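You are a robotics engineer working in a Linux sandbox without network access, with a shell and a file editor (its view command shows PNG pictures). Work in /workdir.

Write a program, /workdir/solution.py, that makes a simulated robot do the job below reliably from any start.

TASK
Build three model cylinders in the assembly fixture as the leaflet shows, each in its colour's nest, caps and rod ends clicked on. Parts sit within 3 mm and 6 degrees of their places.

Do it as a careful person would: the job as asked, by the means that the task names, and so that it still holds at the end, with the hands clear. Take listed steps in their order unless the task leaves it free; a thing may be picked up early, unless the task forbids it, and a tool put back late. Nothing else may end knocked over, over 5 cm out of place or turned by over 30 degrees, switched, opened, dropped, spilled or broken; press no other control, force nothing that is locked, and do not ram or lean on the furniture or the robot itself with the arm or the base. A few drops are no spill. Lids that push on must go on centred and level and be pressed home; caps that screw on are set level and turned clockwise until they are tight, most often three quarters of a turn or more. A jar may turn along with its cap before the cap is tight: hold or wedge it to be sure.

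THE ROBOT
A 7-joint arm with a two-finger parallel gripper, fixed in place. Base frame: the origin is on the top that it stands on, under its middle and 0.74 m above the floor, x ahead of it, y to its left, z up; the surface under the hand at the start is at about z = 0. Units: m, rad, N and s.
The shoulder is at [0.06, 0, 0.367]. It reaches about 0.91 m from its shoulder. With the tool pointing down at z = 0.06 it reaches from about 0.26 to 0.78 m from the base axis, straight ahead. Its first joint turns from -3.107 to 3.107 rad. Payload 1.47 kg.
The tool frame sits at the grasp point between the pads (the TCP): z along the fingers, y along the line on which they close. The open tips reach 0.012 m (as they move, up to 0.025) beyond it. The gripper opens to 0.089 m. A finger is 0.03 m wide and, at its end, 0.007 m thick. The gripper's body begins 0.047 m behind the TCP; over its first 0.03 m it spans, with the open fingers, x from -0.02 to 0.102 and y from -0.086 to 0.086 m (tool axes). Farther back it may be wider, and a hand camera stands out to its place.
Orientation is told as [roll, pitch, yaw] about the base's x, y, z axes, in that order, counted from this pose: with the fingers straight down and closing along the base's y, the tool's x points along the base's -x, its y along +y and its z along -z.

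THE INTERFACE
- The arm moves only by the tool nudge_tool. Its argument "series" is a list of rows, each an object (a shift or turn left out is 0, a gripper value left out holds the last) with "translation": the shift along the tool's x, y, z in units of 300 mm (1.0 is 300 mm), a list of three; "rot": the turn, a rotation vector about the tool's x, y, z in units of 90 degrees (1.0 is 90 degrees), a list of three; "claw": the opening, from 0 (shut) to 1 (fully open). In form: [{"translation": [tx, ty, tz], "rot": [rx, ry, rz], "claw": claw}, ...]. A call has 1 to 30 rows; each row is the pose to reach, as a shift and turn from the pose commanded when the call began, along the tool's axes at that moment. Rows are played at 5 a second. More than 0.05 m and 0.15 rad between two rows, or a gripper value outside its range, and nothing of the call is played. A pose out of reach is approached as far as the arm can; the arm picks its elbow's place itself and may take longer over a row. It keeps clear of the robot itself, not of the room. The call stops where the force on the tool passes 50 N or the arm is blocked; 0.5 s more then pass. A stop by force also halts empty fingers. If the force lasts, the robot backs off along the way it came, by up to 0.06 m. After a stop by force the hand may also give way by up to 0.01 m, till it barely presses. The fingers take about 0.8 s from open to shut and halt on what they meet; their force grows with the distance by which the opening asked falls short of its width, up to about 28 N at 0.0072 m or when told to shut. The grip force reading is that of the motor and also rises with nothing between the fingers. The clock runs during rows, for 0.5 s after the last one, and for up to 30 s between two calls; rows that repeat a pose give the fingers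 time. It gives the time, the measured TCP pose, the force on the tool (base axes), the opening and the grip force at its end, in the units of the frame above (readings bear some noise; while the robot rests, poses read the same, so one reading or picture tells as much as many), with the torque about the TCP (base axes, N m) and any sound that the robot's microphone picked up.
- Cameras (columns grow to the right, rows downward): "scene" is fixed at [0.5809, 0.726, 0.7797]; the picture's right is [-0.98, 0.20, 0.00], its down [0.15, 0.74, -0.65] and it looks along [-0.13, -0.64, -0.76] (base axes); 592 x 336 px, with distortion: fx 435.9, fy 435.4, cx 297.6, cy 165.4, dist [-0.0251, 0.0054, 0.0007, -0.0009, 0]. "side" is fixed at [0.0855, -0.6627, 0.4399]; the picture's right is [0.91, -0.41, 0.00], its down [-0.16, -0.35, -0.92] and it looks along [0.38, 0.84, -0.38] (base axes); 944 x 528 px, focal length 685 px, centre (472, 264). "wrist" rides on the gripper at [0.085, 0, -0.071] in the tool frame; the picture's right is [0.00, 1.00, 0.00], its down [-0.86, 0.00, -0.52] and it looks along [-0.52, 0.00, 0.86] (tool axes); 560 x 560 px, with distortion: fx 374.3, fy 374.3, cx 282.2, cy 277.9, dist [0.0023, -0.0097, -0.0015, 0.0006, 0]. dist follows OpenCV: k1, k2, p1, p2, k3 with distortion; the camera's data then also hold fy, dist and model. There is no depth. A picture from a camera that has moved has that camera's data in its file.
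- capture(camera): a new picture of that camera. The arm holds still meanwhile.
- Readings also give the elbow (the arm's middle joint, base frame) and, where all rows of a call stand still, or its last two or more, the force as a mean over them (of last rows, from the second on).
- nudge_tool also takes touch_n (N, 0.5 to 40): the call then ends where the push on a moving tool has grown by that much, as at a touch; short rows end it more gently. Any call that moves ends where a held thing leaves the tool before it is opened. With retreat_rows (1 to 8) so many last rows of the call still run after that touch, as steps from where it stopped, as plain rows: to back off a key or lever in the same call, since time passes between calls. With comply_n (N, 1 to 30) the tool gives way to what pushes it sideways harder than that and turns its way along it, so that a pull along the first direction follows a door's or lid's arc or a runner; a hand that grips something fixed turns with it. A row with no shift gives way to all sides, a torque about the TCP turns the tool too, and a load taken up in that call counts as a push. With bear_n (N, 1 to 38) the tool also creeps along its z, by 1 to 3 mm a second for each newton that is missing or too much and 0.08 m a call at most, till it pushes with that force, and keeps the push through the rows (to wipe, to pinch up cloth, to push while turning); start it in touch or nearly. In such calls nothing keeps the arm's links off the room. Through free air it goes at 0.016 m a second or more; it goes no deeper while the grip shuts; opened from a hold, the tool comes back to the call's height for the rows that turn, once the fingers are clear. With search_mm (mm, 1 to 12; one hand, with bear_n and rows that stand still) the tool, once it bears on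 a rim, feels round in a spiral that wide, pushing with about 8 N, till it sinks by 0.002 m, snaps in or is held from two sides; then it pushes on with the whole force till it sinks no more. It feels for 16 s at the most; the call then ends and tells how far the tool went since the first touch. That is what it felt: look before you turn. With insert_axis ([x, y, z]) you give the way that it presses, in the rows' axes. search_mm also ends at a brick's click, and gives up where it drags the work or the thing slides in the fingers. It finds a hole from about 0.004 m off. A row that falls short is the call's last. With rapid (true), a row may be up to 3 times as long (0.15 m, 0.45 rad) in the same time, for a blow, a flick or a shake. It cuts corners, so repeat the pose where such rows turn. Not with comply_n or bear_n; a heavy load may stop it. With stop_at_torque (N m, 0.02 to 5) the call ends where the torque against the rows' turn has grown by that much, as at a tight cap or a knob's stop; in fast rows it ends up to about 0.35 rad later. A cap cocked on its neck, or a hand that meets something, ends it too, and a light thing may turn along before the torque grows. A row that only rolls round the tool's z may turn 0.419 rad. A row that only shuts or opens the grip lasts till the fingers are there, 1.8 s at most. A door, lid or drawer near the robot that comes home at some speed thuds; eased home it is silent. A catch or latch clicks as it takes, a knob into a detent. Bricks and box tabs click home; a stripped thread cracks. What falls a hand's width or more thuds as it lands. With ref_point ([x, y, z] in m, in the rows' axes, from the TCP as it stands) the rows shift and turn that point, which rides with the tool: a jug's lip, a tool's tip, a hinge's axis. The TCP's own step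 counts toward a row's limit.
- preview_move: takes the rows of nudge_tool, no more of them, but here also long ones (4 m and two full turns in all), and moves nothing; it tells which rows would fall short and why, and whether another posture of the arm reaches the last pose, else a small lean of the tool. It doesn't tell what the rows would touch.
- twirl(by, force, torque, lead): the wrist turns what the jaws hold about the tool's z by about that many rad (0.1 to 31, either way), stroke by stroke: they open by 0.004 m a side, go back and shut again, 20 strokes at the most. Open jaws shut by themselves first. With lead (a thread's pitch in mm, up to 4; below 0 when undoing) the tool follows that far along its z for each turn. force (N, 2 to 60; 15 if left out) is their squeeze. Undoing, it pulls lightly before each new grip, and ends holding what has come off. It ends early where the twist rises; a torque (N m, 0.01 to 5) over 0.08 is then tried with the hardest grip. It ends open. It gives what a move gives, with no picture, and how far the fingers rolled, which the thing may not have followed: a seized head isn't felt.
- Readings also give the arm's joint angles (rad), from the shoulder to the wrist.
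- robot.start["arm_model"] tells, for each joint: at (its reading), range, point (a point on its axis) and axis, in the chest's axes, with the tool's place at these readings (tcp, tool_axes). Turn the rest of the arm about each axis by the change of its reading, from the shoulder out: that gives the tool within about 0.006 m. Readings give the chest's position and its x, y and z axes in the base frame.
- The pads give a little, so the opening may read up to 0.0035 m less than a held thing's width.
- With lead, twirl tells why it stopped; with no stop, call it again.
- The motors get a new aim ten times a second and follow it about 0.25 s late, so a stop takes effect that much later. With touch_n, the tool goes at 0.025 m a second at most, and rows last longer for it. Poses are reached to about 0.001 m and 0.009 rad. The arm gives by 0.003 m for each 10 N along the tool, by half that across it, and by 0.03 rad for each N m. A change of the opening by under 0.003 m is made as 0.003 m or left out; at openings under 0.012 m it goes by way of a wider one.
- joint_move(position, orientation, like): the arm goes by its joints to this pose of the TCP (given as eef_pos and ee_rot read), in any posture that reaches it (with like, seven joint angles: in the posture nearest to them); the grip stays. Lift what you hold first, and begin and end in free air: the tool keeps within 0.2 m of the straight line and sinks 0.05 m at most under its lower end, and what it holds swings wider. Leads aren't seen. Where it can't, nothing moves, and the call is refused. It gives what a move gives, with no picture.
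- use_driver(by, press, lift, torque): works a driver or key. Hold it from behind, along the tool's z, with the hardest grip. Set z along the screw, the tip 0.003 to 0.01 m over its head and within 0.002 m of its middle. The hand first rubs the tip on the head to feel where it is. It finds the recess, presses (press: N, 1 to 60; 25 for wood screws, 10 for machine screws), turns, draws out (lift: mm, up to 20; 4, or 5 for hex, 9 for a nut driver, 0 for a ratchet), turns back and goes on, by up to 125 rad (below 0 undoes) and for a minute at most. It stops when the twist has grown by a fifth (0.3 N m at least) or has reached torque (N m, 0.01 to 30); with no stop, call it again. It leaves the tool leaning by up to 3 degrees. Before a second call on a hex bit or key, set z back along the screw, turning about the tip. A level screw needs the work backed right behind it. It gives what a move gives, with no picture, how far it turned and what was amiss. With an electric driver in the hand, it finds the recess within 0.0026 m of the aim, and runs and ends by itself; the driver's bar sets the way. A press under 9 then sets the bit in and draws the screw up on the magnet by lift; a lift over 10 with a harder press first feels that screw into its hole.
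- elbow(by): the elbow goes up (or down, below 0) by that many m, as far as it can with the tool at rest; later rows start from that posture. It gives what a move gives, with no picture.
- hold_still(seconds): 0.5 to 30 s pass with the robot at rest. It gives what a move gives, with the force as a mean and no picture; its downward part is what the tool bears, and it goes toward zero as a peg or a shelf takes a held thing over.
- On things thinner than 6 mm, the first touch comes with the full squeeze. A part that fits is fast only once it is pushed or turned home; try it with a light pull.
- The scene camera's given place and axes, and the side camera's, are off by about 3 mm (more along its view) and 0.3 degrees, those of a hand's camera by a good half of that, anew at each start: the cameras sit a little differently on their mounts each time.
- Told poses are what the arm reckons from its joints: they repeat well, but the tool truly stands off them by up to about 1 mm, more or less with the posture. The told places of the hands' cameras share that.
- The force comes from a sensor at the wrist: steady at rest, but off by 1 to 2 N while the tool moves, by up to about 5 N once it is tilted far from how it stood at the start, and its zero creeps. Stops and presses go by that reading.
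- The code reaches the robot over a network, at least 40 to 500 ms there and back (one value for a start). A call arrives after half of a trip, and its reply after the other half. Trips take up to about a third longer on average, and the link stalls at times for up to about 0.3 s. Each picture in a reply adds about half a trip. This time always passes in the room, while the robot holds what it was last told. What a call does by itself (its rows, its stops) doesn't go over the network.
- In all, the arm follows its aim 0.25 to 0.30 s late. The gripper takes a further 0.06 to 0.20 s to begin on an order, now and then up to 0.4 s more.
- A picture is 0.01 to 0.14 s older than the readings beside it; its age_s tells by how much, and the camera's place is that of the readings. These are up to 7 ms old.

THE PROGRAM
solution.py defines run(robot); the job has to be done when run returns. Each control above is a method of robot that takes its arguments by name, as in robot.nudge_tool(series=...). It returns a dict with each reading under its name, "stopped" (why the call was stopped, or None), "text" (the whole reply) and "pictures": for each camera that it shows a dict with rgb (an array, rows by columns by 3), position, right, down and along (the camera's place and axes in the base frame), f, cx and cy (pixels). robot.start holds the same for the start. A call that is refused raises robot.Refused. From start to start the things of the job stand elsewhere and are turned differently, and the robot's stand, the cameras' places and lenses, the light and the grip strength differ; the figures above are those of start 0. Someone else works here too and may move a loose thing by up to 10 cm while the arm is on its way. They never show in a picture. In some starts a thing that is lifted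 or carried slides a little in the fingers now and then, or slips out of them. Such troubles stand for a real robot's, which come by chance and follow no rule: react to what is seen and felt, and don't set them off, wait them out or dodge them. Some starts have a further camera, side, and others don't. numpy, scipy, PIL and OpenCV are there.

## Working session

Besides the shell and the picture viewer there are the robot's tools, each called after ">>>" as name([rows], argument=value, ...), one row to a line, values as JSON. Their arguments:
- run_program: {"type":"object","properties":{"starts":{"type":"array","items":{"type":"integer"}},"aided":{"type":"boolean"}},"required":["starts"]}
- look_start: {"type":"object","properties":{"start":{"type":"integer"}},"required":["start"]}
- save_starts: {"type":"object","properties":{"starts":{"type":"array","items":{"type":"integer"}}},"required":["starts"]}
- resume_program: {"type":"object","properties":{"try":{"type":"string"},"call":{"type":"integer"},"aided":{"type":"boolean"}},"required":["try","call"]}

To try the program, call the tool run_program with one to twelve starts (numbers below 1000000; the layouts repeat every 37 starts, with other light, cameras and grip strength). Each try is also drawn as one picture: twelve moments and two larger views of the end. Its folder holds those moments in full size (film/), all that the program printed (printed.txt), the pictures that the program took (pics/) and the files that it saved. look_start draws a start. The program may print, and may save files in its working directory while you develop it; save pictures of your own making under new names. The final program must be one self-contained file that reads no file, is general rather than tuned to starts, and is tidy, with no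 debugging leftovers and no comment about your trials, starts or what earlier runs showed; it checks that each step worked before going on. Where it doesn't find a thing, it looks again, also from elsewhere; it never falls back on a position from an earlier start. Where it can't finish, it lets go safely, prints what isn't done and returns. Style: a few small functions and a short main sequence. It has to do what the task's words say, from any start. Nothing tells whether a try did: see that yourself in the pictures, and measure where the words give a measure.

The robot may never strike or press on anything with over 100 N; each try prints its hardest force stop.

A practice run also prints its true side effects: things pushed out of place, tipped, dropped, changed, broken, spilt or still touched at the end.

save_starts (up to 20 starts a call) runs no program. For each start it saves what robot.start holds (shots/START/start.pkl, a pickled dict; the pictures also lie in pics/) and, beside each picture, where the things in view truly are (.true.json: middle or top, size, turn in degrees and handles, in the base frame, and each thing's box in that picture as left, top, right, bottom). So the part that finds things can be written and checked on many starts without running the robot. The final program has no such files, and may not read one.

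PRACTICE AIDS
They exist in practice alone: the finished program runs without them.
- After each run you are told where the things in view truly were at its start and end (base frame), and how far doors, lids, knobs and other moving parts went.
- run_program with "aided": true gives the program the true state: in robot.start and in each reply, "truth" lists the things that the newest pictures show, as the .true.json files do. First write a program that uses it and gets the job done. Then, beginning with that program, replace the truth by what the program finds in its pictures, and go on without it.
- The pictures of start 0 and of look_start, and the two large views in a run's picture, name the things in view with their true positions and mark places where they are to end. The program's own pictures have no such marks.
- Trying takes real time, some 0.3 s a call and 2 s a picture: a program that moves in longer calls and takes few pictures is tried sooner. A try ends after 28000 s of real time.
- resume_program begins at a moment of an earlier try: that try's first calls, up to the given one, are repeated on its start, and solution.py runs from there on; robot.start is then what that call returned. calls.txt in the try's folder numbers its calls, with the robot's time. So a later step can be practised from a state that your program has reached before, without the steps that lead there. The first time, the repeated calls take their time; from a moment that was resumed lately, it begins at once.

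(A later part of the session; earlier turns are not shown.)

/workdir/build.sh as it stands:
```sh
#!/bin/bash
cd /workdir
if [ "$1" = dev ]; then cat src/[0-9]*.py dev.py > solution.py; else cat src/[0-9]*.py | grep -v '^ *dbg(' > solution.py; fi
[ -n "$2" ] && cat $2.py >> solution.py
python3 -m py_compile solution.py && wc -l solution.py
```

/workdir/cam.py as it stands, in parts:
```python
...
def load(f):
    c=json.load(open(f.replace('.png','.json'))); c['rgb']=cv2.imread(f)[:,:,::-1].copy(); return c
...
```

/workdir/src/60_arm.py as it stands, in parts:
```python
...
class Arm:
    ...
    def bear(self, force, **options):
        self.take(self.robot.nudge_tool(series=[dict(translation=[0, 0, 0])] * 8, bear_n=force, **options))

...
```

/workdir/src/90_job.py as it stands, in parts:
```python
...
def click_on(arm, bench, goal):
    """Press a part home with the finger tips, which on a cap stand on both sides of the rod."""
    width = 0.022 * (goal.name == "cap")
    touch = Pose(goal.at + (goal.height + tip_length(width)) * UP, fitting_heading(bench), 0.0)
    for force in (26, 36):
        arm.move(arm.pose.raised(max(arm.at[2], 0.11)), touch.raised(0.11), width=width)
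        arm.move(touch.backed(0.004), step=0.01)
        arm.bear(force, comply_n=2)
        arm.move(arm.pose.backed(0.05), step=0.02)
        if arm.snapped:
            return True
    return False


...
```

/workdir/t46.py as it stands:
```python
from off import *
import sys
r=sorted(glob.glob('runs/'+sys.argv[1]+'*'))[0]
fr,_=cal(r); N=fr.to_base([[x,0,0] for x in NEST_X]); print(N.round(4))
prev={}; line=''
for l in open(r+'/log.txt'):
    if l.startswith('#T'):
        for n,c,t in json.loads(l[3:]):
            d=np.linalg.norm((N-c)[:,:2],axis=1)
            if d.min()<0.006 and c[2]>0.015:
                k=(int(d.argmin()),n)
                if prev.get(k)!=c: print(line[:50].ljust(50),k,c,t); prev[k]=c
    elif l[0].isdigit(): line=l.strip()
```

```bash
cd /workdir && cat src/60_arm.py; grep -n "click_on" runs/037_start91/log.txt | cut -c1-330 | head -16; python3 - <<'E'
import json,glob
f=sorted(glob.glob('shots/*/pics/*wrist*.true.json')+glob.glob('shots/*/*wrist*.true.json'))[0]
print(f); d=json.load(open(f)); print(json.dumps(d)[:1500])
E
```

```text
# ---------------------------------------------------------------- moving

class Pose(namedtuple("Pose", "at heading tilt")):
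    """Where the TCP is, which way the camera stands from it and how far the fingers lean that way."""

    @property
    def axes(self):
        return tool_axes(self.heading, self.tilt)

    @property
    def turn(self):
        """The heading, counted from straight outward."""
        return wrap(self.heading - bearing(self.at))

    @property
    def wrist(self):
        """How far the wrist is from the shoulder: outward, aside and up."""
        offset = tool_axes(0.0, self.tilt * np.cos(self.turn))[:, 0]
        return (self.backed(0.2468).at - SHOULDER) @ about_z(bearing(self.at)) - 0.076 * offset

    @property
    def in_range(self):
        return self.wrist[0] > NEAREST_WRIST and np.linalg.norm(self.wrist) < FARTHEST_WRIST

    def backed(self, distance):
        return self._replace(at=self.at - distance * self.axes[:, 2])

    def raised(self, z):
        return self._replace(at=at_height(self.at, z))

    def turned(self, turn):
        return self._replace(heading=bearing(self.at) + turn)

    def within_reach(self):
        """Moved outward if the wrist would meet the body or the elbow lean back, inward if it is too far."""
        (out, aside, up), (elbow_out, elbow_up) = self.wrist, HINDMOST_ELBOW
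        least = max(NEAREST_WRIST, elbow_out + np.sqrt(max(FOREARM ** 2 - (up - elbow_up) ** 2, 0)))
        most = np.sqrt(FARTHEST_WRIST ** 2 - aside ** 2 - up ** 2)
        return self._replace(at=self.at + (np.clip(out, least, most) - out) * flat(bearing(self.at)))


def interpolate(poses, step, turn_step):
    """Poses along straight lines; the hand turns the way that keeps its last joint off the limit."""
    path = []
    for a, b in zip(poses, poses[1:]):
        first, last = (bearing(p.at) + p.turn for p in (a, b))
        count = 1 + int(max(np.linalg.norm(b.at - a.at) / step, np.hypot(last - first, b.tilt - a.tilt) / turn_step))
        path += [Pose(a.at + s * (b.at - a.at), first + s * (last - first), a.tilt + s * (b.tilt - a.tilt))
                 for s in np.arange(1, count + 1) / count]
    return path


def between(start, *goals, step=0.04, turn_step=0.125):
    """A path that is easy on the elbow: the hand turns where it leans least and keeps away from the shoulder."""
    corners = [start]
    for goal in goals:
        steep, leaning = sorted((corners[-1], goal), key=lambda pose: abs(pose.tilt))
        corners += [steep.turned(leaning.turn), goal] if abs(steep.tilt - leaning.tilt) > 0.2 else [goal]
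    return interpolate([start] + [p.within_reach() for p in interpolate(corners, step, turn_step)], step, turn_step)


class Arm:
    """Moves the tool to poses in the base frame and keeps the elbow upright."""

    def __init__(self, robot):
        self.robot, self.mount, self.snapped = robot, np.zeros(6), False
        self.at, self.axes = np.zeros(3), np.eye(3)
        self.take(robot.start)

    def take(self, reply, trust=1.0):
        """Note a reply and draw the reckoned command toward the measured pose."""
        self.reply = reply
        self.measured = np.array(reply["eef_pos"])
        axes = Rotation.from_euler("xyz", reply["ee_rot"]).as_matrix() @ tool_axes(np.pi)
        slack = Rotation.from_matrix(self.axes.T @ axes).as_rotvec()
        if reply["stopped"] or np.linalg.norm(self.measured - self.at) > 0.002 or np.linalg.norm(slack) > 0.02:
            trust = 1.0
        self.at = self.at + trust * (self.measured - self.at)
        self.axes = self.axes @ Rotation.from_rotvec(trust * slack).as_matrix()
        self.width = reply["gripper_width"]
        self.snapped |= "snap" in reply["text"]

    @property
    def pose(self):
        heading = np.arctan2(self.axes[0, 1], -self.axes[1, 1])
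        return Pose(self.at, heading, np.arctan2(self.axes[2, 0], -self.axes[2, 2]))

    def rows(self, poses):
        return [dict(translation=(self.axes.T @ (p.at - self.at) / 0.3).tolist(),
                     rot=(Rotation.from_matrix(self.axes.T @ p.axes).as_rotvec() / (np.pi / 2)).tolist())
                for p in poses]

    def reaches(self, *poses):
        return not self.robot.preview_move(series=self.rows(poses)).get("would fall short")

    def move(self, *goals, width=None, step=0.04, **options):
        """Go through the goals; False if the move was stopped or fell short."""
        poses = between(self.pose, *goals, step=step)
        while poses:
            batch, poses = poses[:28], poses[28:]
            rows = self.rows(batch if poses else batch + batch[-1:])
            if width is not None:
                rows[0]["claw"] = min(width / OPEN, 1.0)
            reply = self.robot.nudge_tool(series=rows, **options)
            self.at, self.axes = batch[-1].at, batch[-1].axes
            self.take(reply, 0.4)
            if reply["stopped"] or np.linalg.norm(self.measured - batch[-1].at) > 0.012:
                return False
        return True

    def glide(self, *goals, width=None, step=0.04):
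        """The same through free air, in stages between which the elbow is set upright."""
        path = between(self.pose, *goals, step=step)
        for stage in np.array_split(np.arange(len(path)), 1 + len(path) // 13):
            if not self.move(*(path[i] for i in stage), width=width, step=step):
                return False
            if self.is_twisted() and not self.by_joints(self.pose, self.reply["joint angles"]):
                self.take(self.robot.elbow(by=0.2), 0.4)
        return True

    def is_twisted(self):
        elbow_aside = (self.reply["elbow"] - SHOULDER) @ flat(bearing(self.at) + np.pi / 2)
        return abs(elbow_aside) > 0.05 or abs(self.reply["joint angles"][4]) > 0.4

    def rise(self, z):
        """Go straight up to this height; slowly if the fingers lean inward, where the wrist is nearly straight."""
        step = 0.005 if self.pose.tilt < -0.1 else 0.015
        return z < self.at[2] + 0.005 or self.move(self.pose.raised(z), step=step)

    def by_joints(self, pose, joints=UPRIGHT):
        """Go to a pose in the posture like `joints` that lies in one upright plane; False if that is refused."""
        orientation = Rotation.from_matrix(pose.axes @ tool_axes(np.pi).T).as_euler("xyz").tolist()
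        like = np.array([bearing(pose.at), joints[1], 0, joints[3], 0, joints[5], -pose.turn]).tolist()
        try:
            self.take(self.robot.joint_move(position=pose.at.tolist(), orientation=orientation, like=like), 0.4)
        except self.robot.Refused:
            return False
        return True

    def grip(self, width):
        self.take(self.robot.nudge_tool(series=[dict(claw=min(width / OPEN, 1.0))]), 0.0)

    def bear(self, force, **options):
        self.take(self.robot.nudge_tool(series=[dict(translation=[0, 0, 0])] * 8, bear_n=force, **options))

    def look(self):
        return View(self.robot.capture(camera="wrist")["pictures"]["wrist"], self.mount, self.width)
351:234 t461.1 nudge move<click_on<build_in  p[0.4596, 0.215, 0.1097] r[0.0, 0.0, 2.36] F[0.1, 0.1, 0.0] w0.0215 g0.2 q[0.892, 0.38, -0.377, 2.3, 0.29, 0.503, 1.065] e[0.1721, 0.108, 0.6211] 
352:235 t462.8 nudge move<click_on<build_in  p[0.4598, 0.2142, 0.0709] r[0.0, 0.0, 2.36] F[0.2, 0.1, 0.0] w0.0215 g0.1 q[0.838, 0.489, -0.309, 2.285, 0.365, 0.414, 1.007] e[0.193, 0.1239, 0.6021] 
353:236 t464.9 nudge bear<click_on<build_in {'bear_n': 26, 'comply_n': 2} p[0.4607, 0.2141, 0.0673] r[0.002, -0.002, 2.355] F[-2.5, -1.1, 25.8] w0.0229 g3.3 q[0.833, 0.501, -0.304, 2.278, 0.372, 0.41, 1.007] e[0.1961, 0.126, 0.5999] ['heard: snap']
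354:237 t465.9 nudge move<click_on<build_in  p[0.4549, 0.2117, 0.0918] r[0.013, -0.004, 2.356] F[0.1, 0.2, -0.2] w0.0215 g0.0 q[0.871, 0.422, -0.351, 2.306, 0.316, 0.471, 1.049] e[0.1799, 0.1152, 0.614] ['stopped in row 3: the held thing left the tool; the commanded pose is now the measured one']
379:254 t499.9 nudge move<click_on<build_in  p[0.4069, 0.1613, 0.1101] r[0.003, 0.005, 2.356] F[0.2, 0.1, -0.2] w0.0215 g0.1 q[0.614, 0.19, -0.166, 2.567, 0.066, 0.389, 1.176] e[0.1519, 0.0541, 0.6449] 
380:255 t501.5 nudge move<click_on<build_in  p[0.4059, 0.1619, 0.0706] r[0.0, -0.002, 2.356] F[0.0, -0.1, 0.0] w0.0215 g0.0 q[0.574, 0.325, -0.112, 2.557, 0.14, 0.265, 1.117] e[0.1831, 0.0729, 0.6279] 
381:256 t503.7 nudge bear<click_on<build_in {'bear_n': 26, 'comply_n': 2} p[0.4062, 0.1618, 0.067] r[0.003, 0.0, 2.356] F[-2.6, -1.9, 26.7] w0.0229 g3.7 q[0.578, 0.339, -0.113, 2.552, 0.141, 0.258, 1.121] e[0.186, 0.0749, 0.626] ['heard: snap']
382:257 t504.8 nudge move<click_on<build_in  p[0.401, 0.1587, 0.0973] r[0.012, -0.003, 2.358] F[-0.1, -0.3, 0.0] w0.0215 g0.1 q[0.606, 0.223, -0.154, 2.578, 0.093, 0.358, 1.152] e[0.1591, 0.059, 0.6411] ['stopped in row 3: the held thing left the tool; the commanded pose is now the measured one']
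405:272 t533.1 nudge move<click_on<build_in  p[0.3536, 0.1087, 0.1098] r[0.003, 0.002, 2.354] F[-0.1, -0.1, -0.1] w0.0218 g0.1 q[0.791, 0.023, -0.429, 2.808, 0.021, 0.314, 1.129] e[0.1141, 0.023, 0.659] 
406:273 t534.7 nudge move<click_on<build_in  p[0.3538, 0.1082, 0.071] r[-0.004, -0.004, 2.356] F[0.4, -0.2, 0.1] w0.0218 g0.1 q[0.702, 0.208, -0.265, 2.784, 0.361, 0.166, 0.873] e[0.153, 0.06, 0.6429] 
407:274 t536.9 nudge bear<click_on<build_in {'bear_n': 26, 'comply_n': 2} p[0.3535, 0.1082, 0.0674] r[0.0, 0.0, 2.36] F[-2.3, -2.5, 28.3] w0.0233 g3.3 q[0.698, 0.225, -0.253, 2.779, 0.379, 0.155, 0.859] e[0.1569, 0.0641, 0.641] ['heard: snap']
408:275 t538.1 nudge move<click_on<build_in  p[0.3501, 0.1073, 0.0969] r[0.005, -0.003, 2.361] F[-0.2, 0.0, 0.0] w0.0218 g0.0 q[0.82, 0.079, -0.436, 2.813, 0.129, 0.267, 1.042] e[0.1242, 0.0359, 0.6549] ['stopped in row 3: the held thing left the tool; the commanded pose is now the measured one']
434:292 t572.2 nudge move<click_on<build_in  p[0.4599, 0.2144, 0.1096] r[0.0, -0.002, 2.353] F[0.1, 0.1, -0.1] w0.0 g21.2 q[0.665, 0.358, -0.164, 2.306, 0.126, 0.487, 1.189] e[0.1838, 0.0871, 0.623] 
435:293 t573.5 nudge move<click_on<build_in  p[0.4598, 0.2147, 0.0953] r[-0.002, 0.002, 2.356] F[0.3, 0.0, 0.0] w0.0 g20.9 q[0.66, 0.396, -0.155, 2.306, 0.136, 0.445, 1.18] e[0.1919, 0.092, 0.617] 
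436:294 t575.7 nudge bear<click_on<build_in {'bear_n': 26, 'comply_n': 2} p[0.4615, 0.2161, 0.0939] r[-0.009, 0.005, 2.355] F[-1.8, -1.7, 25.4] w0.0 g22.0 q[0.661, 0.403, -0.154, 2.302, 0.138, 0.435, 1.182] e[0.1932, 0.0941, 0.616] 
437:295 t577.1 nudge move<click_on<build_in  p[0.4559, 0.2132, 0.1298] r[0.01, 0.0, 2.356] F[0.1, 0.0, 0.1] w0.0 g21.3 q[0.682, 0.297, -0.182, 2.313, 0.094, 0.548, 1.213] e[0.171, 0.0779, 0.6319] 
shots/0/pics/000_wrist.true.json
{"time_s": 0.0, "things": [{"name": "red housing", "centre": [0.704, 0.234, 0.013], "size": [0.04, 0.04, 0.025], "yaw": -140.0, "tilt": 0, "foot_top_z": [0.0, 0.025], "box": [203, 348, 236, 383]}, {"name": "large piston", "centre": [0.358, 0.404, 0.024], "size": [0.033, 0.033, 0.048], "yaw": -178.0, "tilt": 0, "foot_top_z": [0.0, 0.048], "box": [360, 51, 398, 93]}, {"name": "short spring", "centre": [0.233, -0.001, 0.006], "size": [0.017, 0.016, 0.011], "yaw": -58.0, "tilt": 0, "foot_top_z": [0.0, 0.011]}, {"name": "black housing", "centre": [0.528, 0.289, 0.013], "size": [0.04, 0.04, 0.025], "yaw": -172.0, "tilt": 0, "foot_top_z": [0.0, 0.025], "box": [237, 227, 275, 270]}, {"name": "small piston", "centre": [0.41, 0.202, 0.024], "size": [0.025, 0.025, 0.048], "yaw": 101.0, "tilt": 0, "foot_top_z": [0.0, 0.048], "box": [142, 121, 175, 150]}, {"name": "short spring", "centre": [0.755, 0.185, 0.006], "size": [0.017, 0.016, 0.011], "yaw": -48.0, "tilt": 0, "foot_top_z": [0.0, 0.011], "box": [183, 381, 197, 394]}, {"name": "silver housing", "centre": [0.57, 0.09, 0.013], "size": [0.04, 0.04, 0.025], "yaw": -150.0, "tilt": 0, "foot_top_z": [0.0, 0.025], "box": [63, 261, 108, 302]}, {"name": "large piston", "centre": [0.613, 0.243, 0.024], "size": [0.033, 0.033, 0.048], "yaw": 103.0, "tilt": 0, "foot_top_z": [0.0, 0.048],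 "box": [209, 294, 235, 332]}, {"name": "short spring", "centre": [0.353, 0.224, 0.006], "size": [0.017, 0.016, 0.011], "yaw": -114.0, "tilt": 0, "foot_top_z": [0
```

```bash
cd /workdir && python3 - <<'E'
p='src/90_job.py'; s=open(p).read()
s=s.replace('''        arm.bear(force, comply_n=2)
''','''        for push in (force, 8, 1.5):
            arm.bear(push, comply_n=2 if push == force else 1)
''')
open(p,'w').write(s)
E
./build.sh dev; cat resume.py
```

```text
1373 solution.py
"""python3 resume.py RUN CALL 'python body' : dev build whose run() restores bench state of RUN at CALL"""
import sys,re,json,subprocess
r,n,body=sys.argv[1],int(sys.argv[2]),sys.argv[3]
subprocess.run(['./build.sh','dev'])
from off import *
R='runs/'+r; fr,mount=cal(R); C=calls(R); ks=[k for k in C if 'survey<run' in C[k][0] or 'survey' in C[k][0]][:8]
V=[view(R,k) for k in ks]; B=Bench(fr); B.leaflet=fit_leaflet(V,fr); B.note(V)
open('solution.py','a').write(f'''
def _run(robot):
    arm=Arm(robot); arm.mount=np.array({mount.tolist()}); bench=Bench(Frame(*{list(map(float,fr))})); bench.leaflet=Frame(*{list(map(float,B.leaflet))})
    dbg("CAL", {list(map(float,fr))}, {mount.tolist()}, 1)
    colours=["red","black","silver"]
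    bench.parts=[Part.upright(n,a)._replace(score=s) for n,a,s in {[(p.name,p.at.tolist(),float(p.score)) for p in B.parts]}]
    def done(k):
        for i,nm in leaflet_steps(colours)[:k]: bench.built[i].append(Part.upright(nm,at_height(bench.nests[i],KINDS[nm].seat)))
        gone=[nm for _,nm in leaflet_steps(colours)[:k]]
        bench.parts=[p for p in bench.parts if gone.count(p.name)<[nm for _,nm in leaflet_steps(colours)].count(p.name)]
'''+''.join('    '+l+'\n' for l in body.split('\n')))
```

>>> run_program(starts=[91], aided=true)

```text
start 91: the program ran to its end; ended at 699 s after 361 calls; force stops 0; side effects: none; picture: runs/038_start91/film.png
truly, at the start (base frame, m): red housing middle [0.616, 0.304, 0.013], turned -16.0 degrees; large piston middle [0.502, 0.384, 0.024], turned 143.0 degrees; short spring middle [0.4, 0.281, 0.006], turned 105.0 degrees; black housing middle [0.811, 0.22, 0.013], turned -97.0 degrees; small piston middle [0.519, 0.321, 0.024], turned 162.0 degrees; short spring middle [0.369, 0.218, 0.006], turned -132.0 degrees; silver housing middle [0.661, 0.217, 0.013], turned 23.0 degrees; large piston middle [0.431, 0.331, 0.024], turned 111.0 degrees; short spring middle [0.528, 0.179, 0.006], turned 43.0 degrees; blue cap middle [0.435, 0.036, 0.006], turned -152.0 degrees; rod end middle [0.321, -0.051, 0.009], turned 85.0 degrees; blue cap middle [0.215, 0.148, 0.006], turned 115.0 degrees; rod end middle [0.301, 0.204, 0.009], turned 123.0 degrees; blue cap middle [0.29, 0.321, 0.006], turned -165.0 degrees; rod end middle [0.396, -0.016, 0.009], turned -36.0 degrees
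truly, at the end (base frame, m): red housing middle [0.458, 0.213, 0.022], turned -87.0 degrees; large piston middle [0.458, 0.213, 0.037], turned 71.0 degrees; short spring middle [0.353, 0.108, 0.025], turned 34.0 degrees; black housing middle [0.405, 0.16, 0.022], turned -153.0 degrees; small piston middle [0.404, 0.16, 0.037], turned 79.0 degrees; short spring middle [0.405, 0.159, 0.025], turned -129.0 degrees; silver housing middle [0.352, 0.108, 0.022], turned -30.0 degrees; large piston middle [0.352, 0.108, 0.037], turned 23.0 degrees; short spring middle [0.457, 0.212, 0.025], turned -30.0 degrees; blue cap middle [0.352, 0.108, 0.037], turned 152.0 degrees; rod end middle [0.458, 0.213, 0.061], turned 48.0 degrees; blue cap middle [0.405, 0.16, 0.037], turned 40.0 degrees; rod end middle [0.352, 0.108, 0.062], turned 40.0 degrees; blue cap middle [0.458, 0.213, 0.037], turned 101.0 degrees; rod end middle [0.405, 0.16, 0.062], turned -80.0 degrees; leaflet middle [0.599, -0.066, 0.133], turned -133.0 degrees
All three cylinders are built.
```

```bash
cd /workdir && OMP_NUM_THREADS=1 python3 t46.py 038_start91; grep -n "click_on" runs/038_start91/log.txt | sed 's/ q\[[^]]*\] e\[[^]]*\]//' | cut -c1-260
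```

```text
[[0.4596 0.2143 0.    ]
 [0.4067 0.1612 0.    ]
 [0.3537 0.1081 0.    ]]
57 t101.0 nudge move<is_seated<build_in  p[0.4598, (0, 'red housing') [0.459, 0.214, 0.022] 0
97 t183.3 nudge move<is_seated<build_in  p[0.4069, (1, 'black housing') [0.406, 0.161, 0.022] 0
129 t252.0 nudge move<is_seated<build_in  p[0.3535 (2, 'silver housing') [0.352, 0.108, 0.022] 0
144 t283.6 nudge move<is_seated<build_in  p[0.4599 (0, 'large piston') [0.459, 0.213, 0.037] 0
162 t316.2 nudge move<is_seated<build_in  p[0.4064 (1, 'small piston') [0.406, 0.161, 0.037] 0
178 t346.6 nudge move<is_seated<build_in  p[0.3535 (2, 'large piston') [0.352, 0.108, 0.037] 0
194 t376.0 nudge move<is_seated<build_in  p[0.4597 (0, 'short spring') [0.458, 0.212, 0.025] 0
208 t402.9 nudge move<is_seated<build_in  p[0.4067 (1, 'short spring') [0.407, 0.16, 0.025] 0
223 t434.6 nudge move<is_seated<build_in  p[0.3542 (2, 'short spring') [0.352, 0.108, 0.025] 0
239 t468.1 nudge move<is_seated<build_in  p[0.4599 (0, 'large piston') [0.459, 0.214, 0.037] 0
239 t468.1 nudge move<is_seated<build_in  p[0.4599 (0, 'short spring') [0.458, 0.213, 0.025] 0
239 t468.1 nudge move<is_seated<build_in  p[0.4599 (0, 'blue cap') [0.459, 0.214, 0.038] 0
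250 t483.9 nudge move<travel<look_closely  p[0.233 (0, 'red housing') [0.458, 0.214, 0.022] 0
250 t483.9 nudge move<travel<look_closely  p[0.233 (0, 'large piston') [0.458, 0.214, 0.037] 0
250 t483.9 nudge move<travel<look_closely  p[0.233 (0, 'short spring') [0.457, 0.213, 0.025] 0
250 t483.9 nudge move<travel<look_closely  p[0.233 (0, 'blue cap') [0.458, 0.214, 0.037] 0
266 t508.9 nudge move<is_seated<build_in  p[0.4064 (1, 'blue cap') [0.406, 0.161, 0.038] 0
274 t521.0 nudge move<travel<look_closely  p[0.436 (1, 'black housing') [0.405, 0.161, 0.022] 0
274 t521.0 nudge move<travel<look_closely  p[0.436 (1, 'small piston') [0.405, 0.161, 0.037] 0
274 t521.0 nudge move<travel<look_closely  p[0.436 (1, 'short spring') [0.406, 0.16, 0.025] 0
274 t521.0 nudge move<travel<look_closely  p[0.436 (1, 'blue cap') [0.405, 0.161, 0.037] 0
288 t552.6 nudge move<is_seated<build_in  p[0.3538 (2, 'short spring') [0.353, 0.108, 0.025] 0
288 t552.6 nudge move<is_seated<build_in  p[0.3538 (2, 'silver housing') [0.352, 0.107, 0.022] 0
288 t552.6 nudge move<is_seated<build_in  p[0.3538 (2, 'large piston') [0.352, 0.107, 0.037] 0
288 t552.6 nudge move<is_seated<build_in  p[0.3538 (2, 'blue cap') [0.352, 0.107, 0.038] 0
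296 t565.5 nudge move<travel<look_closely  p[0.322 (2, 'large piston') [0.352, 0.108, 0.037] 0
296 t565.5 nudge move<travel<look_closely  p[0.322 (2, 'blue cap') [0.352, 0.107, 0.037] 0
310 t607.7 nudge move<is_seated<build_in  p[0.4593 (0, 'red housing') [0.459, 0.214, 0.022] 0
310 t607.7 nudge move<is_seated<build_in  p[0.4593 (0, 'large piston') [0.459, 0.214, 0.037] 0
310 t607.7 nudge move<is_seated<build_in  p[0.4593 (0, 'short spring') [0.459, 0.212, 0.025] 0
310 t607.7 nudge move<is_seated<build_in  p[0.4593 (0, 'rod end') [0.46, 0.214, 0.062] 0
310 t607.7 nudge move<is_seated<build_in  p[0.4593 (0, 'blue cap') [0.459, 0.214, 0.037] 0
318 t621.3 nudge move<travel<look_closely  p[0.396 (0, 'red housing') [0.458, 0.213, 0.022] 0
318 t621.3 nudge move<travel<look_closely  p[0.396 (0, 'large piston') [0.458, 0.213, 0.037] 0
318 t621.3 nudge move<travel<look_closely  p[0.396 (0, 'short spring') [0.457, 0.212, 0.025] 0
318 t621.3 nudge move<travel<look_closely  p[0.396 (0, 'rod end') [0.458, 0.213, 0.061] 0
318 t621.3 nudge move<travel<look_closely  p[0.396 (0, 'blue cap') [0.458, 0.213, 0.037] 0
331 t644.9 nudge move<is_seated<build_in  p[0.4066 (1, 'black housing') [0.406, 0.161, 0.022] 0
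331 t644.9 nudge move<is_seated<build_in  p[0.4066 (1, 'small piston') [0.406, 0.161, 0.037] 0
331 t644.9 nudge move<is_seated<build_in  p[0.4066 (1, 'blue cap') [0.406, 0.161, 0.037] 0
331 t644.9 nudge move<is_seated<build_in  p[0.4066 (1, 'rod end') [0.406, 0.161, 0.062] 0
340 t662.6 nudge move<travel<look_closely  p[0.303 (1, 'black housing') [0.405, 0.16, 0.022] 0
340 t662.6 nudge move<travel<look_closely  p[0.303 (1, 'small piston') [0.404, 0.16, 0.037] 0
340 t662.6 nudge move<travel<look_closely  p[0.303 (1, 'short spring') [0.405, 0.159, 0.025] 0
340 t662.6 nudge move<travel<look_closely  p[0.303 (1, 'blue cap') [0.405, 0.16, 0.037] 0
340 t662.6 nudge move<travel<look_closely  p[0.303 (1, 'rod end') [0.405, 0.16, 0.062] 0
353 t686.2 nudge move<is_seated<build_in  p[0.3538 (2, 'short spring') [0.353, 0.109, 0.025] 0
353 t686.2 nudge move<is_seated<build_in  p[0.3538 (2, 'silver housing') [0.352, 0.108, 0.022] 0
353 t686.2 nudge move<is_seated<build_in  p[0.3538 (2, 'blue cap') [0.352, 0.108, 0.037] 0
353 t686.2 nudge move<is_seated<build_in  p[0.3538 (2, 'rod end') [0.352, 0.108, 0.062] 0
366:241 t470.1 nudge move<click_on<build_in  p[0.4599, 0.2143, 0.1096] r[0.0, 0.0, 2.356] F[0.2, 0.1, -0.4] w0.0215 g0.1 
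367:242 t471.7 nudge move<click_on<build_in  p[0.4594, 0.2141, 0.0707] r[0.002, 0.0, 2.356] F[0.1, -0.3, 0.1] w0.0215 g0.1 
368:243 t473.9 nudge bear<click_on<build_in {'bear_n': 26, 'comply_n': 2} p[0.4595, 0.2145, 0.0671] r[0.005, 0.0, 2.355] F[-2.8, -1.5, 26.8] w0.0233 g3.7 ['heard: snap']
369:244 t475.4 nudge bear<click_on<build_in {'bear_n': 8, 'comply_n': 1} p[0.4572, 0.2131, 0.0676] r[0.001, 0.0, 2.354] F[-0.1, -0.2, 0.8] w0.0215 g0.1 ['stopped in row 5: the held thing left the tool; the commanded pose is now the measured one']
370:245 t477.6 nudge bear<click_on<build_in {'bear_n': 1.5, 'comply_n': 1} p[0.4577, 0.2134, 0.0675] r[0.003, 0.0, 2.354] F[0.0, -0.1, 2.4] w0.0215 g0.1 
371:246 t479.2 nudge move<click_on<build_in  p[0.4573, 0.2134, 0.1171] r[0.003, 0.0, 2.354] F[0.0, -0.1, -0.4] w0.0215 g0.1 
401:268 t510.3 nudge move<click_on<build_in  p[0.4063, 0.1615, 0.1097] r[0.003, 0.005, 2.361] F[0.4, -0.1, -0.2] w0.0215 g0.0 
402:269 t511.9 nudge move<click_on<build_in  p[0.4068, 0.1609, 0.0709] r[0.002, 0.002, 2.358] F[0.1, -0.2, 0.0] w0.0215 g0.0 
403:270 t514.1 nudge bear<click_on<build_in {'bear_n': 26, 'comply_n': 2} p[0.4071, 0.1611, 0.0669] r[0.007, -0.002, 2.354] F[-2.0, -1.9, 27.0] w0.0233 g3.2 ['heard: snap']
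404:271 t515.3 nudge bear<click_on<build_in {'bear_n': 8, 'comply_n': 1} p[0.4052, 0.16, 0.0677] r[0.005, -0.002, 2.354] F[-0.3, -0.3, 0.9] w0.0215 g0.1 ['stopped in row 3: the held thing left the tool; the commanded pose is now the measured one']
405:272 t517.5 nudge bear<click_on<build_in {'bear_n': 1.5, 'comply_n': 1} p[0.4057, 0.1601, 0.0676] r[0.004, -0.002, 2.354] F[-0.6, -0.5, 2.6] w0.0215 g0.1 
406:273 t518.9 nudge move<click_on<build_in  p[0.4055, 0.1597, 0.1162] r[0.004, -0.002, 2.354] F[0.1, 0.1, 0.1] w0.0215 g0.1 
432:290 t554.4 nudge move<click_on<build_in  p[0.3535, 0.1075, 0.1099] r[-0.002, 0.0, 2.358] F[0.1, -0.1, 0.1] w0.0218 g0.0 
433:291 t556.0 nudge move<click_on<build_in  p[0.354, 0.1079, 0.0707] r[-0.002, 0.0, 2.358] F[0.0, 0.2, 0.1] w0.0218 g0.1 
434:292 t558.2 nudge bear<click_on<build_in {'bear_n': 26, 'comply_n': 2} p[0.3549, 0.1084, 0.0671] r[0.005, 0.002, 2.358] F[-2.2, -1.2, 25.6] w0.0233 g3.1 ['heard: snap']
435:293 t559.5 nudge bear<click_on<build_in {'bear_n': 8, 'comply_n': 1} p[0.3532, 0.1079, 0.0678] r[0.002, 0.0, 2.358] F[-0.2, -0.1, 0.1] w0.0218 g0.1 ['stopped in row 4: the held thing left the tool; the commanded pose is now the measured one']
436:294 t561.7 nudge bear<click_on<build_in {'bear_n': 1.5, 'comply_n': 1} p[0.3535, 0.1081, 0.0676] r[0.002, 0.0, 2.358] F[-0.8, -0.3, 3.0] w0.0218 g0.0 
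437:295 t563.1 nudge move<click_on<build_in  p[0.3532, 0.1077, 0.1168] r[0.002, 0.0, 2.358] F[0.1, -0.1, -0.1] w0.0218 g0.0 
463:312 t609.6 nudge move<click_on<build_in  p[0.4594, 0.2142, 0.1101] r[-0.002, 0.0, 2.352] F[0.1, 0.0, -0.2] w0.0 g22.5 
464:313 t610.8 nudge move<click_on<build_in  p[0.4596, 0.2146, 0.0958] r[-0.002, 0.0, 2.362] F[0.2, -0.1, 0.0] w0.0 g22.8 
465:314 t613.0 nudge bear<click_on<build_in {'bear_n': 26, 'comply_n': 2} p[0.4602, 0.2155, 0.0926] r[-0.009, -0.002, 2.362] F[-1.8, -1.0, 23.7] w0.0 g22.1 ['heard: snap']
466:315 t615.2 nudge bear<click_on<build_in {'bear_n': 8, 'comply_n': 1} p[0.4579, 0.2142, 0.0933] r[-0.002, -0.004, 2.361] F[0.8, 0.5, 8.1] w0.0 g22.5 
467:316 t617.5 nudge bear<click_on<build_in {'bear_n': 1.5, 'comply_n': 1} p[0.4557, 0.2128, 0.0945] r[0.005, -0.005, 2.361] F[1.0, 0.7, 2.2] w0.0 g22.4 
468:317 t618.9 nudge move<click_on<build_in  p[0.4548, 0.2132, 0.1438] r[0.004, 0.0, 2.361] F[0.0, -0.2, -0.1] w0.0 g22.2 
493:333 t646.8 nudge move<click_on<build_in  p[0.4068, 0.1613, 0.1097] r[0.0, 0.0, 2.358] F[0.1, -0.4, 0.2] w0.0 g22.7 
494:334 t648.0 nudge move<click_on<build_in  p[0.4066, 0.1613, 0.0957] r[0.0, 0.0, 2.358] F[-0.1, -0.1, 0.0] w0.0 g22.5 
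495:335 t650.2 nudge bear<click_on<build_in {'bear_n': 26, 'comply_n': 2} p[0.4082, 0.1615, 0.094] r[-0.005, -0.003, 2.361] F[-2.7, -1.6, 26.7] w0.0 g22.0 
496:336 t652.5 nudge bear<click_on<build_in {'bear_n': 8, 'comply_n': 1} p[0.4047, 0.16, 0.0946] r[-0.002, -0.002, 2.361] F[1.1, 0.5, 7.3] w0.0 g22.4 
497:337 t654.7 nudge bear<click_on<build_in {'bear_n': 1.5, 'comply_n': 1} p[0.4024, 0.1591, 0.096] r[0.007, -0.004, 2.363] F[0.8, 0.2, 1.8] w0.0 g22.8 
498:338 t656.1 nudge move<click_on<build_in  p[0.4021, 0.1586, 0.1451] r[0.0, -0.01, 2.363] F[0.3, 0.0, -0.2] w0.0 g22.6 
523:355 t688.2 nudge move<click_on<build_in  p[0.3538, 0.1084, 0.1097] r[-0.002, 0.0, 2.361] F[0.3, -0.2, 0.3] w0.0 g22.2 
524:356 t689.4 nudge move<click_on<build_in  p[0.3535, 0.1081, 0.0958] r[0.0, 0.0, 2.361] F[0.1, -0.2, 0.5] w0.0 g22.1 
525:357 t691.6 nudge bear<click_on<build_in {'bear_n': 26, 'comply_n': 2} p[0.3558, 0.1084, 0.0939] r[-0.005, 0.002, 2.36] F[-1.8, -0.4, 24.8] w0.0 g22.3 
526:358 t693.9 nudge bear<click_on<build_in {'bear_n': 8, 'comply_n': 1} p[0.3536, 0.1079, 0.0947] r[-0.002, 0.002, 2.36] F[0.7, -0.3, 9.5] w0.0 g21.5 
527:359 t696.1 nudge bear<click_on<build_in {'bear_n': 1.5, 'comply_n': 1} p[0.3518, 0.1068, 0.0949] r[0.005, -0.007, 2.36] F[-0.5, -0.3, 3.2] w0.0 g22.4 
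528:360 t697.5 nudge move<click_on<build_in  p[0.3512, 0.1064, 0.1439] r[0.005, -0.007, 2.36] F[0.2, 0.1, -0.2] w0.0 g22.8 
```

```bash
cd /workdir && cp src_v5/90_job.py src/90_job.py && cat src/10_head.py
```

```text
"""Builds three model cylinders in the assembly fixture, step by step as the leaflet shows."""
import itertools
from collections import namedtuple

import cv2
import numpy as np
from scipy.ndimage import maximum_filter1d
from scipy.optimize import least_squares
from scipy.spatial import cKDTree
from scipy.spatial.transform import Rotation

UP = np.array([0.0, 0.0, 1.0])

# The robot. Boxes are (low corner, high corner).
SHOULDER = np.array([0.06, 0.0, 0.367])
FOREARM = 0.3512
HINDMOST_ELBOW = (-0.08, 0.287)
NEAREST_WRIST, FARTHEST_WRIST = 0.135, 0.636
UPRIGHT = (0.0, -0.2, 0.0, 2.1, 0.0, 1.2, 0.0)
OPEN = 0.0888
CAMERA = np.array([0.085, 0.0, -0.071])
CAMERA_AXES = np.array([[0, 1, 0], [-0.857, 0, -0.5153], [-0.5153, 0, 0.857]])
PLATE = ((-0.14, -0.14, 0.068), (0.141, 0.211, 0.101))
HAND = [((-0.025, -0.05, -0.08), (0.025, 0.05, -0.047)), ((-0.042, -0.05, -0.2), (0.042, 0.05, -0.072)),
        ((0.0, -0.035, -0.13), (0.107, 0.035, -0.06)), ((-0.068, -0.035, -0.17), (0.0, 0.035, -0.085)),
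        ((-0.07, -0.07, -0.33), (0.07, 0.07, -0.19)), ((-0.125, -0.06, -0.3), (0.0, 0.06, -0.2))]
HALF_PAD = 0.0155

# The fixture, in its own frame: x along the nests, y away from the labels, origin under the middle nest.
NEST_X = (-0.075, 0.0, 0.075)
TOP = 0.0162
SWATCHES = [((x - 0.028, -0.0455, TOP), (x - 0.012, -0.0325, TOP)) for x in NEST_X]
LABELS = [((x - 0.009, -0.0455, TOP), (x + 0.029, -0.0325, TOP)) for x in NEST_X]
TABS = [((x - 0.009, -0.017, 0), (x + 0.009, 0.005, 0.008)) for x in (-0.129, 0.129)]
FIXTURE = [((-0.12, -0.051, 0), (0.12, 0.039, TOP))] + TABS
WORK_AREA = ((-0.41, -0.27, 0), (0.41, 0.26, 0))

# The leaflet on its easel, in its own frame: origin under the middle of its lower edge.
LEAFLET = np.array([[x, y, z] for x in (-0.21, 0.21) for y, z in ((0, 0), (0.19, 0.265), (0.19, 0))])

# The parts. A solid is a list of (radius, bottom, top), its main body first. `shade` bounds the brightness
# against the bench, `grip` is the width, bottom and top of the place to hold, `seat` the foot's built-in height.
Kind = namedtuple("Kind", "hue shade solid grip seat")
SHELL = ((0.0198, 0.002, 0.025), (0.0172, 0.025, 0.025))
LARGE_PISTON = ((0.0164, 0.001, 0.0055), (0.005, 0.006, 0.047))
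SMALL_PISTON = ((0.0121, 0.001, 0.0058), (0.0045, 0.006, 0.048))
COIL = ((0.008, 0.0005, 0.0105),)
LID = ((0.02, 0.004, 0.011), (0.0165, 0.001, 0.001), (0.006, 0.001, 0.001), (0.006, 0.011, 0.011))
KNOB = ((0.009, 0, 0.015), (0.0055, 0, 0))
KINDS = {
    "red housing": Kind("red", (0, 9), SHELL, (0.04, 0.010, 0.025), 0.009),
    "black housing": Kind("grey", (0, 0.55), SHELL, (0.04, 0.010, 0.025), 0.009),
    "silver housing": Kind("grey", (0.55, 9), SHELL, (0.04, 0.010, 0.025), 0.009),
    "large piston": Kind("grey", (0, 0.6), LARGE_PISTON, (0.01, 0.028, 0.046), 0.013),
    "small piston": Kind("grey", (0.75, 9), SMALL_PISTON, (0.01, 0.028, 0.046), 0.013),
    "spring": Kind("grey", (0.4, 0.92), COIL, (0.016, 0.002, 0.011), 0.019),
    "cap": Kind("blue", (0, 9), LID, (0.04, 0.005, 0.011), 0.031),
    "rod end": Kind("yellow", (0, 9), KNOB, (0.018, 0.003, 0.015), 0.0525),
}
# The small parts with the further edges that tell how they lie.
FINE = {
    "spring": COIL + ((0.0068, 0.0005, 0.0005), (0.0068, 0.0105, 0.0105), (0.008, 0.004, 0.004), (0.008, 0.007, 0.007)),
    "rod end": ((0.009, 0, 0.0147), (0.0073, 0.0147, 0.0167), (0.0055, 0, 0), (0.009, 0.0095, 0.0095)),
}


class Trouble(Exception):
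    """A step can't be done."""


# ---------------------------------------------------------------- geometry

def unit(v):
    return v / np.maximum(np.linalg.norm(v, axis=-1, keepdims=True), 1e-12)


def wrap(angle):
    return (angle + np.pi) % (2 * np.pi) - np.pi


def flat(angle):
    return np.array([np.cos(angle), np.sin(angle), 0.0])


def about_z(angle):
    return np.array([flat(angle), flat(angle + np.pi / 2), UP]).T


def at_height(p, z):
    return np.array([p[0], p[1], z])


def bearing(p):
    return np.arctan2(p[1] - SHOULDER[1], p[0] - SHOULDER[0])


def apart(p, q):
    """The level distance between two points."""
    return np.hypot(p[0] - q[0], p[1] - q[1])


def span(p):
    return apart(p, SHOULDER)


def tool_axes(heading, tilt=0.0):
    """The tool with its camera toward `heading` and its fingers leaning that way by `tilt`."""
    c, s = np.cos(tilt), np.sin(tilt)
    return about_z(heading) @ np.array([[c, 0, s], [0, -1, 0], [s, 0, -c]])


def tip_length(width):
    """How far the finger tips reach beyond the TCP: they swing on 55 mm links."""
    return np.sqrt(0.055 ** 2 - (width / 2 - 0.009) ** 2) - 0.030


def finger_boxes(width):
    """Tips, shanks and knuckles of both fingers, in the tool frame."""
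    y, z = width / 2, tip_length(width)
    one = [((-HALF_PAD, y, z - 0.02), (HALF_PAD, y + 0.0078, z)),
           ((-HALF_PAD, y, z - 0.02), (HALF_PAD, y + 0.011, z - 0.006)),
           ((-HALF_PAD, y, z - 0.06), (HALF_PAD, y + 0.0145, z - 0.013)),
           ((-0.02, y, z - 0.085), (0.02, y + 0.038, z - 0.042)),
           ((-0.02, y, z - 0.1), (0.02, 0.053 + 0.78 * y, z - 0.06))]
    return one + [((a[0], -b[1], a[2]), (b[0], -a[1], b[2])) for a, b in one]


def box_points(box, step=1.0):
    axes = [np.linspace(a, b, 1 + int(np.ceil((b - a) / step))) for a, b in zip(*box)]
    return np.stack(np.meshgrid(*axes, indexing="ij"), -1).reshape(-1, 3)


def box_distance(points, box):
    beyond = np.maximum(np.array(box[0]) - points, points - np.array(box[1]))
    return np.linalg.norm(np.maximum(beyond, 0), axis=-1) + np.minimum(beyond.max(-1), 0)


def circle(radius, z, count=40):
    """Points of a level circle and its tangents there."""
    a = np.arange(count) * 2 * np.pi / count
    return (np.c_[radius * np.cos(a), radius * np.sin(a), np.full(count, z)],
            np.c_[-np.sin(a), np.cos(a), np.zeros(count)])


def along(axis):
    """Axes whose z is `axis`."""
    return Rotation.from_euler("yz", [np.arccos(np.clip(axis[2], -1, 1)), np.arctan2(axis[1], axis[0])]).as_matrix()


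def directions(count):
    """Unit vectors spread evenly over all sides."""
    z = np.linspace(1, -1, count)
    return np.array([np.sqrt(1 - h * h) * flat(2.39996 * i) + h * UP for i, h in enumerate(z)])


class Part(namedtuple("Part", "name solid at axis score")):
    """A solid with its foot `at`; `axis` points from there to its top."""

    @classmethod
    def upright(cls, name, at):
        return cls(name, KINDS[name].solid, np.array(at, float), UP, 0.0)

    @property
    def stands(self):
        return self.axis[2] == 1 and self.at[2] == 0

    @property
    def height(self):
        return max(top for _, _, top in self.solid)

    @property
    def middle(self):
        return self.at + self.axis * self.height / 2

    @property
    def points(self):
        rings = [circle(radius, z, 24)[0] for radius, *ends in self.solid for z in ends]
        return self.at + np.vstack(rings) @ along(self.axis).T

    def placed(self, middle, axis):
        return self._replace(at=middle - axis * self.height / 2, axis=axis)


class Frame(namedtuple("Frame", "x y yaw")):
    """A frame that lies on the table."""

    def to_base(self, points):
        return np.asarray(points) @ about_z(self.yaw).T + [self.x, self.y, 0]

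    def from_base(self, points):
        return (np.asarray(points) - [self.x, self.y, 0]) @ about_z(self.yaw)
```

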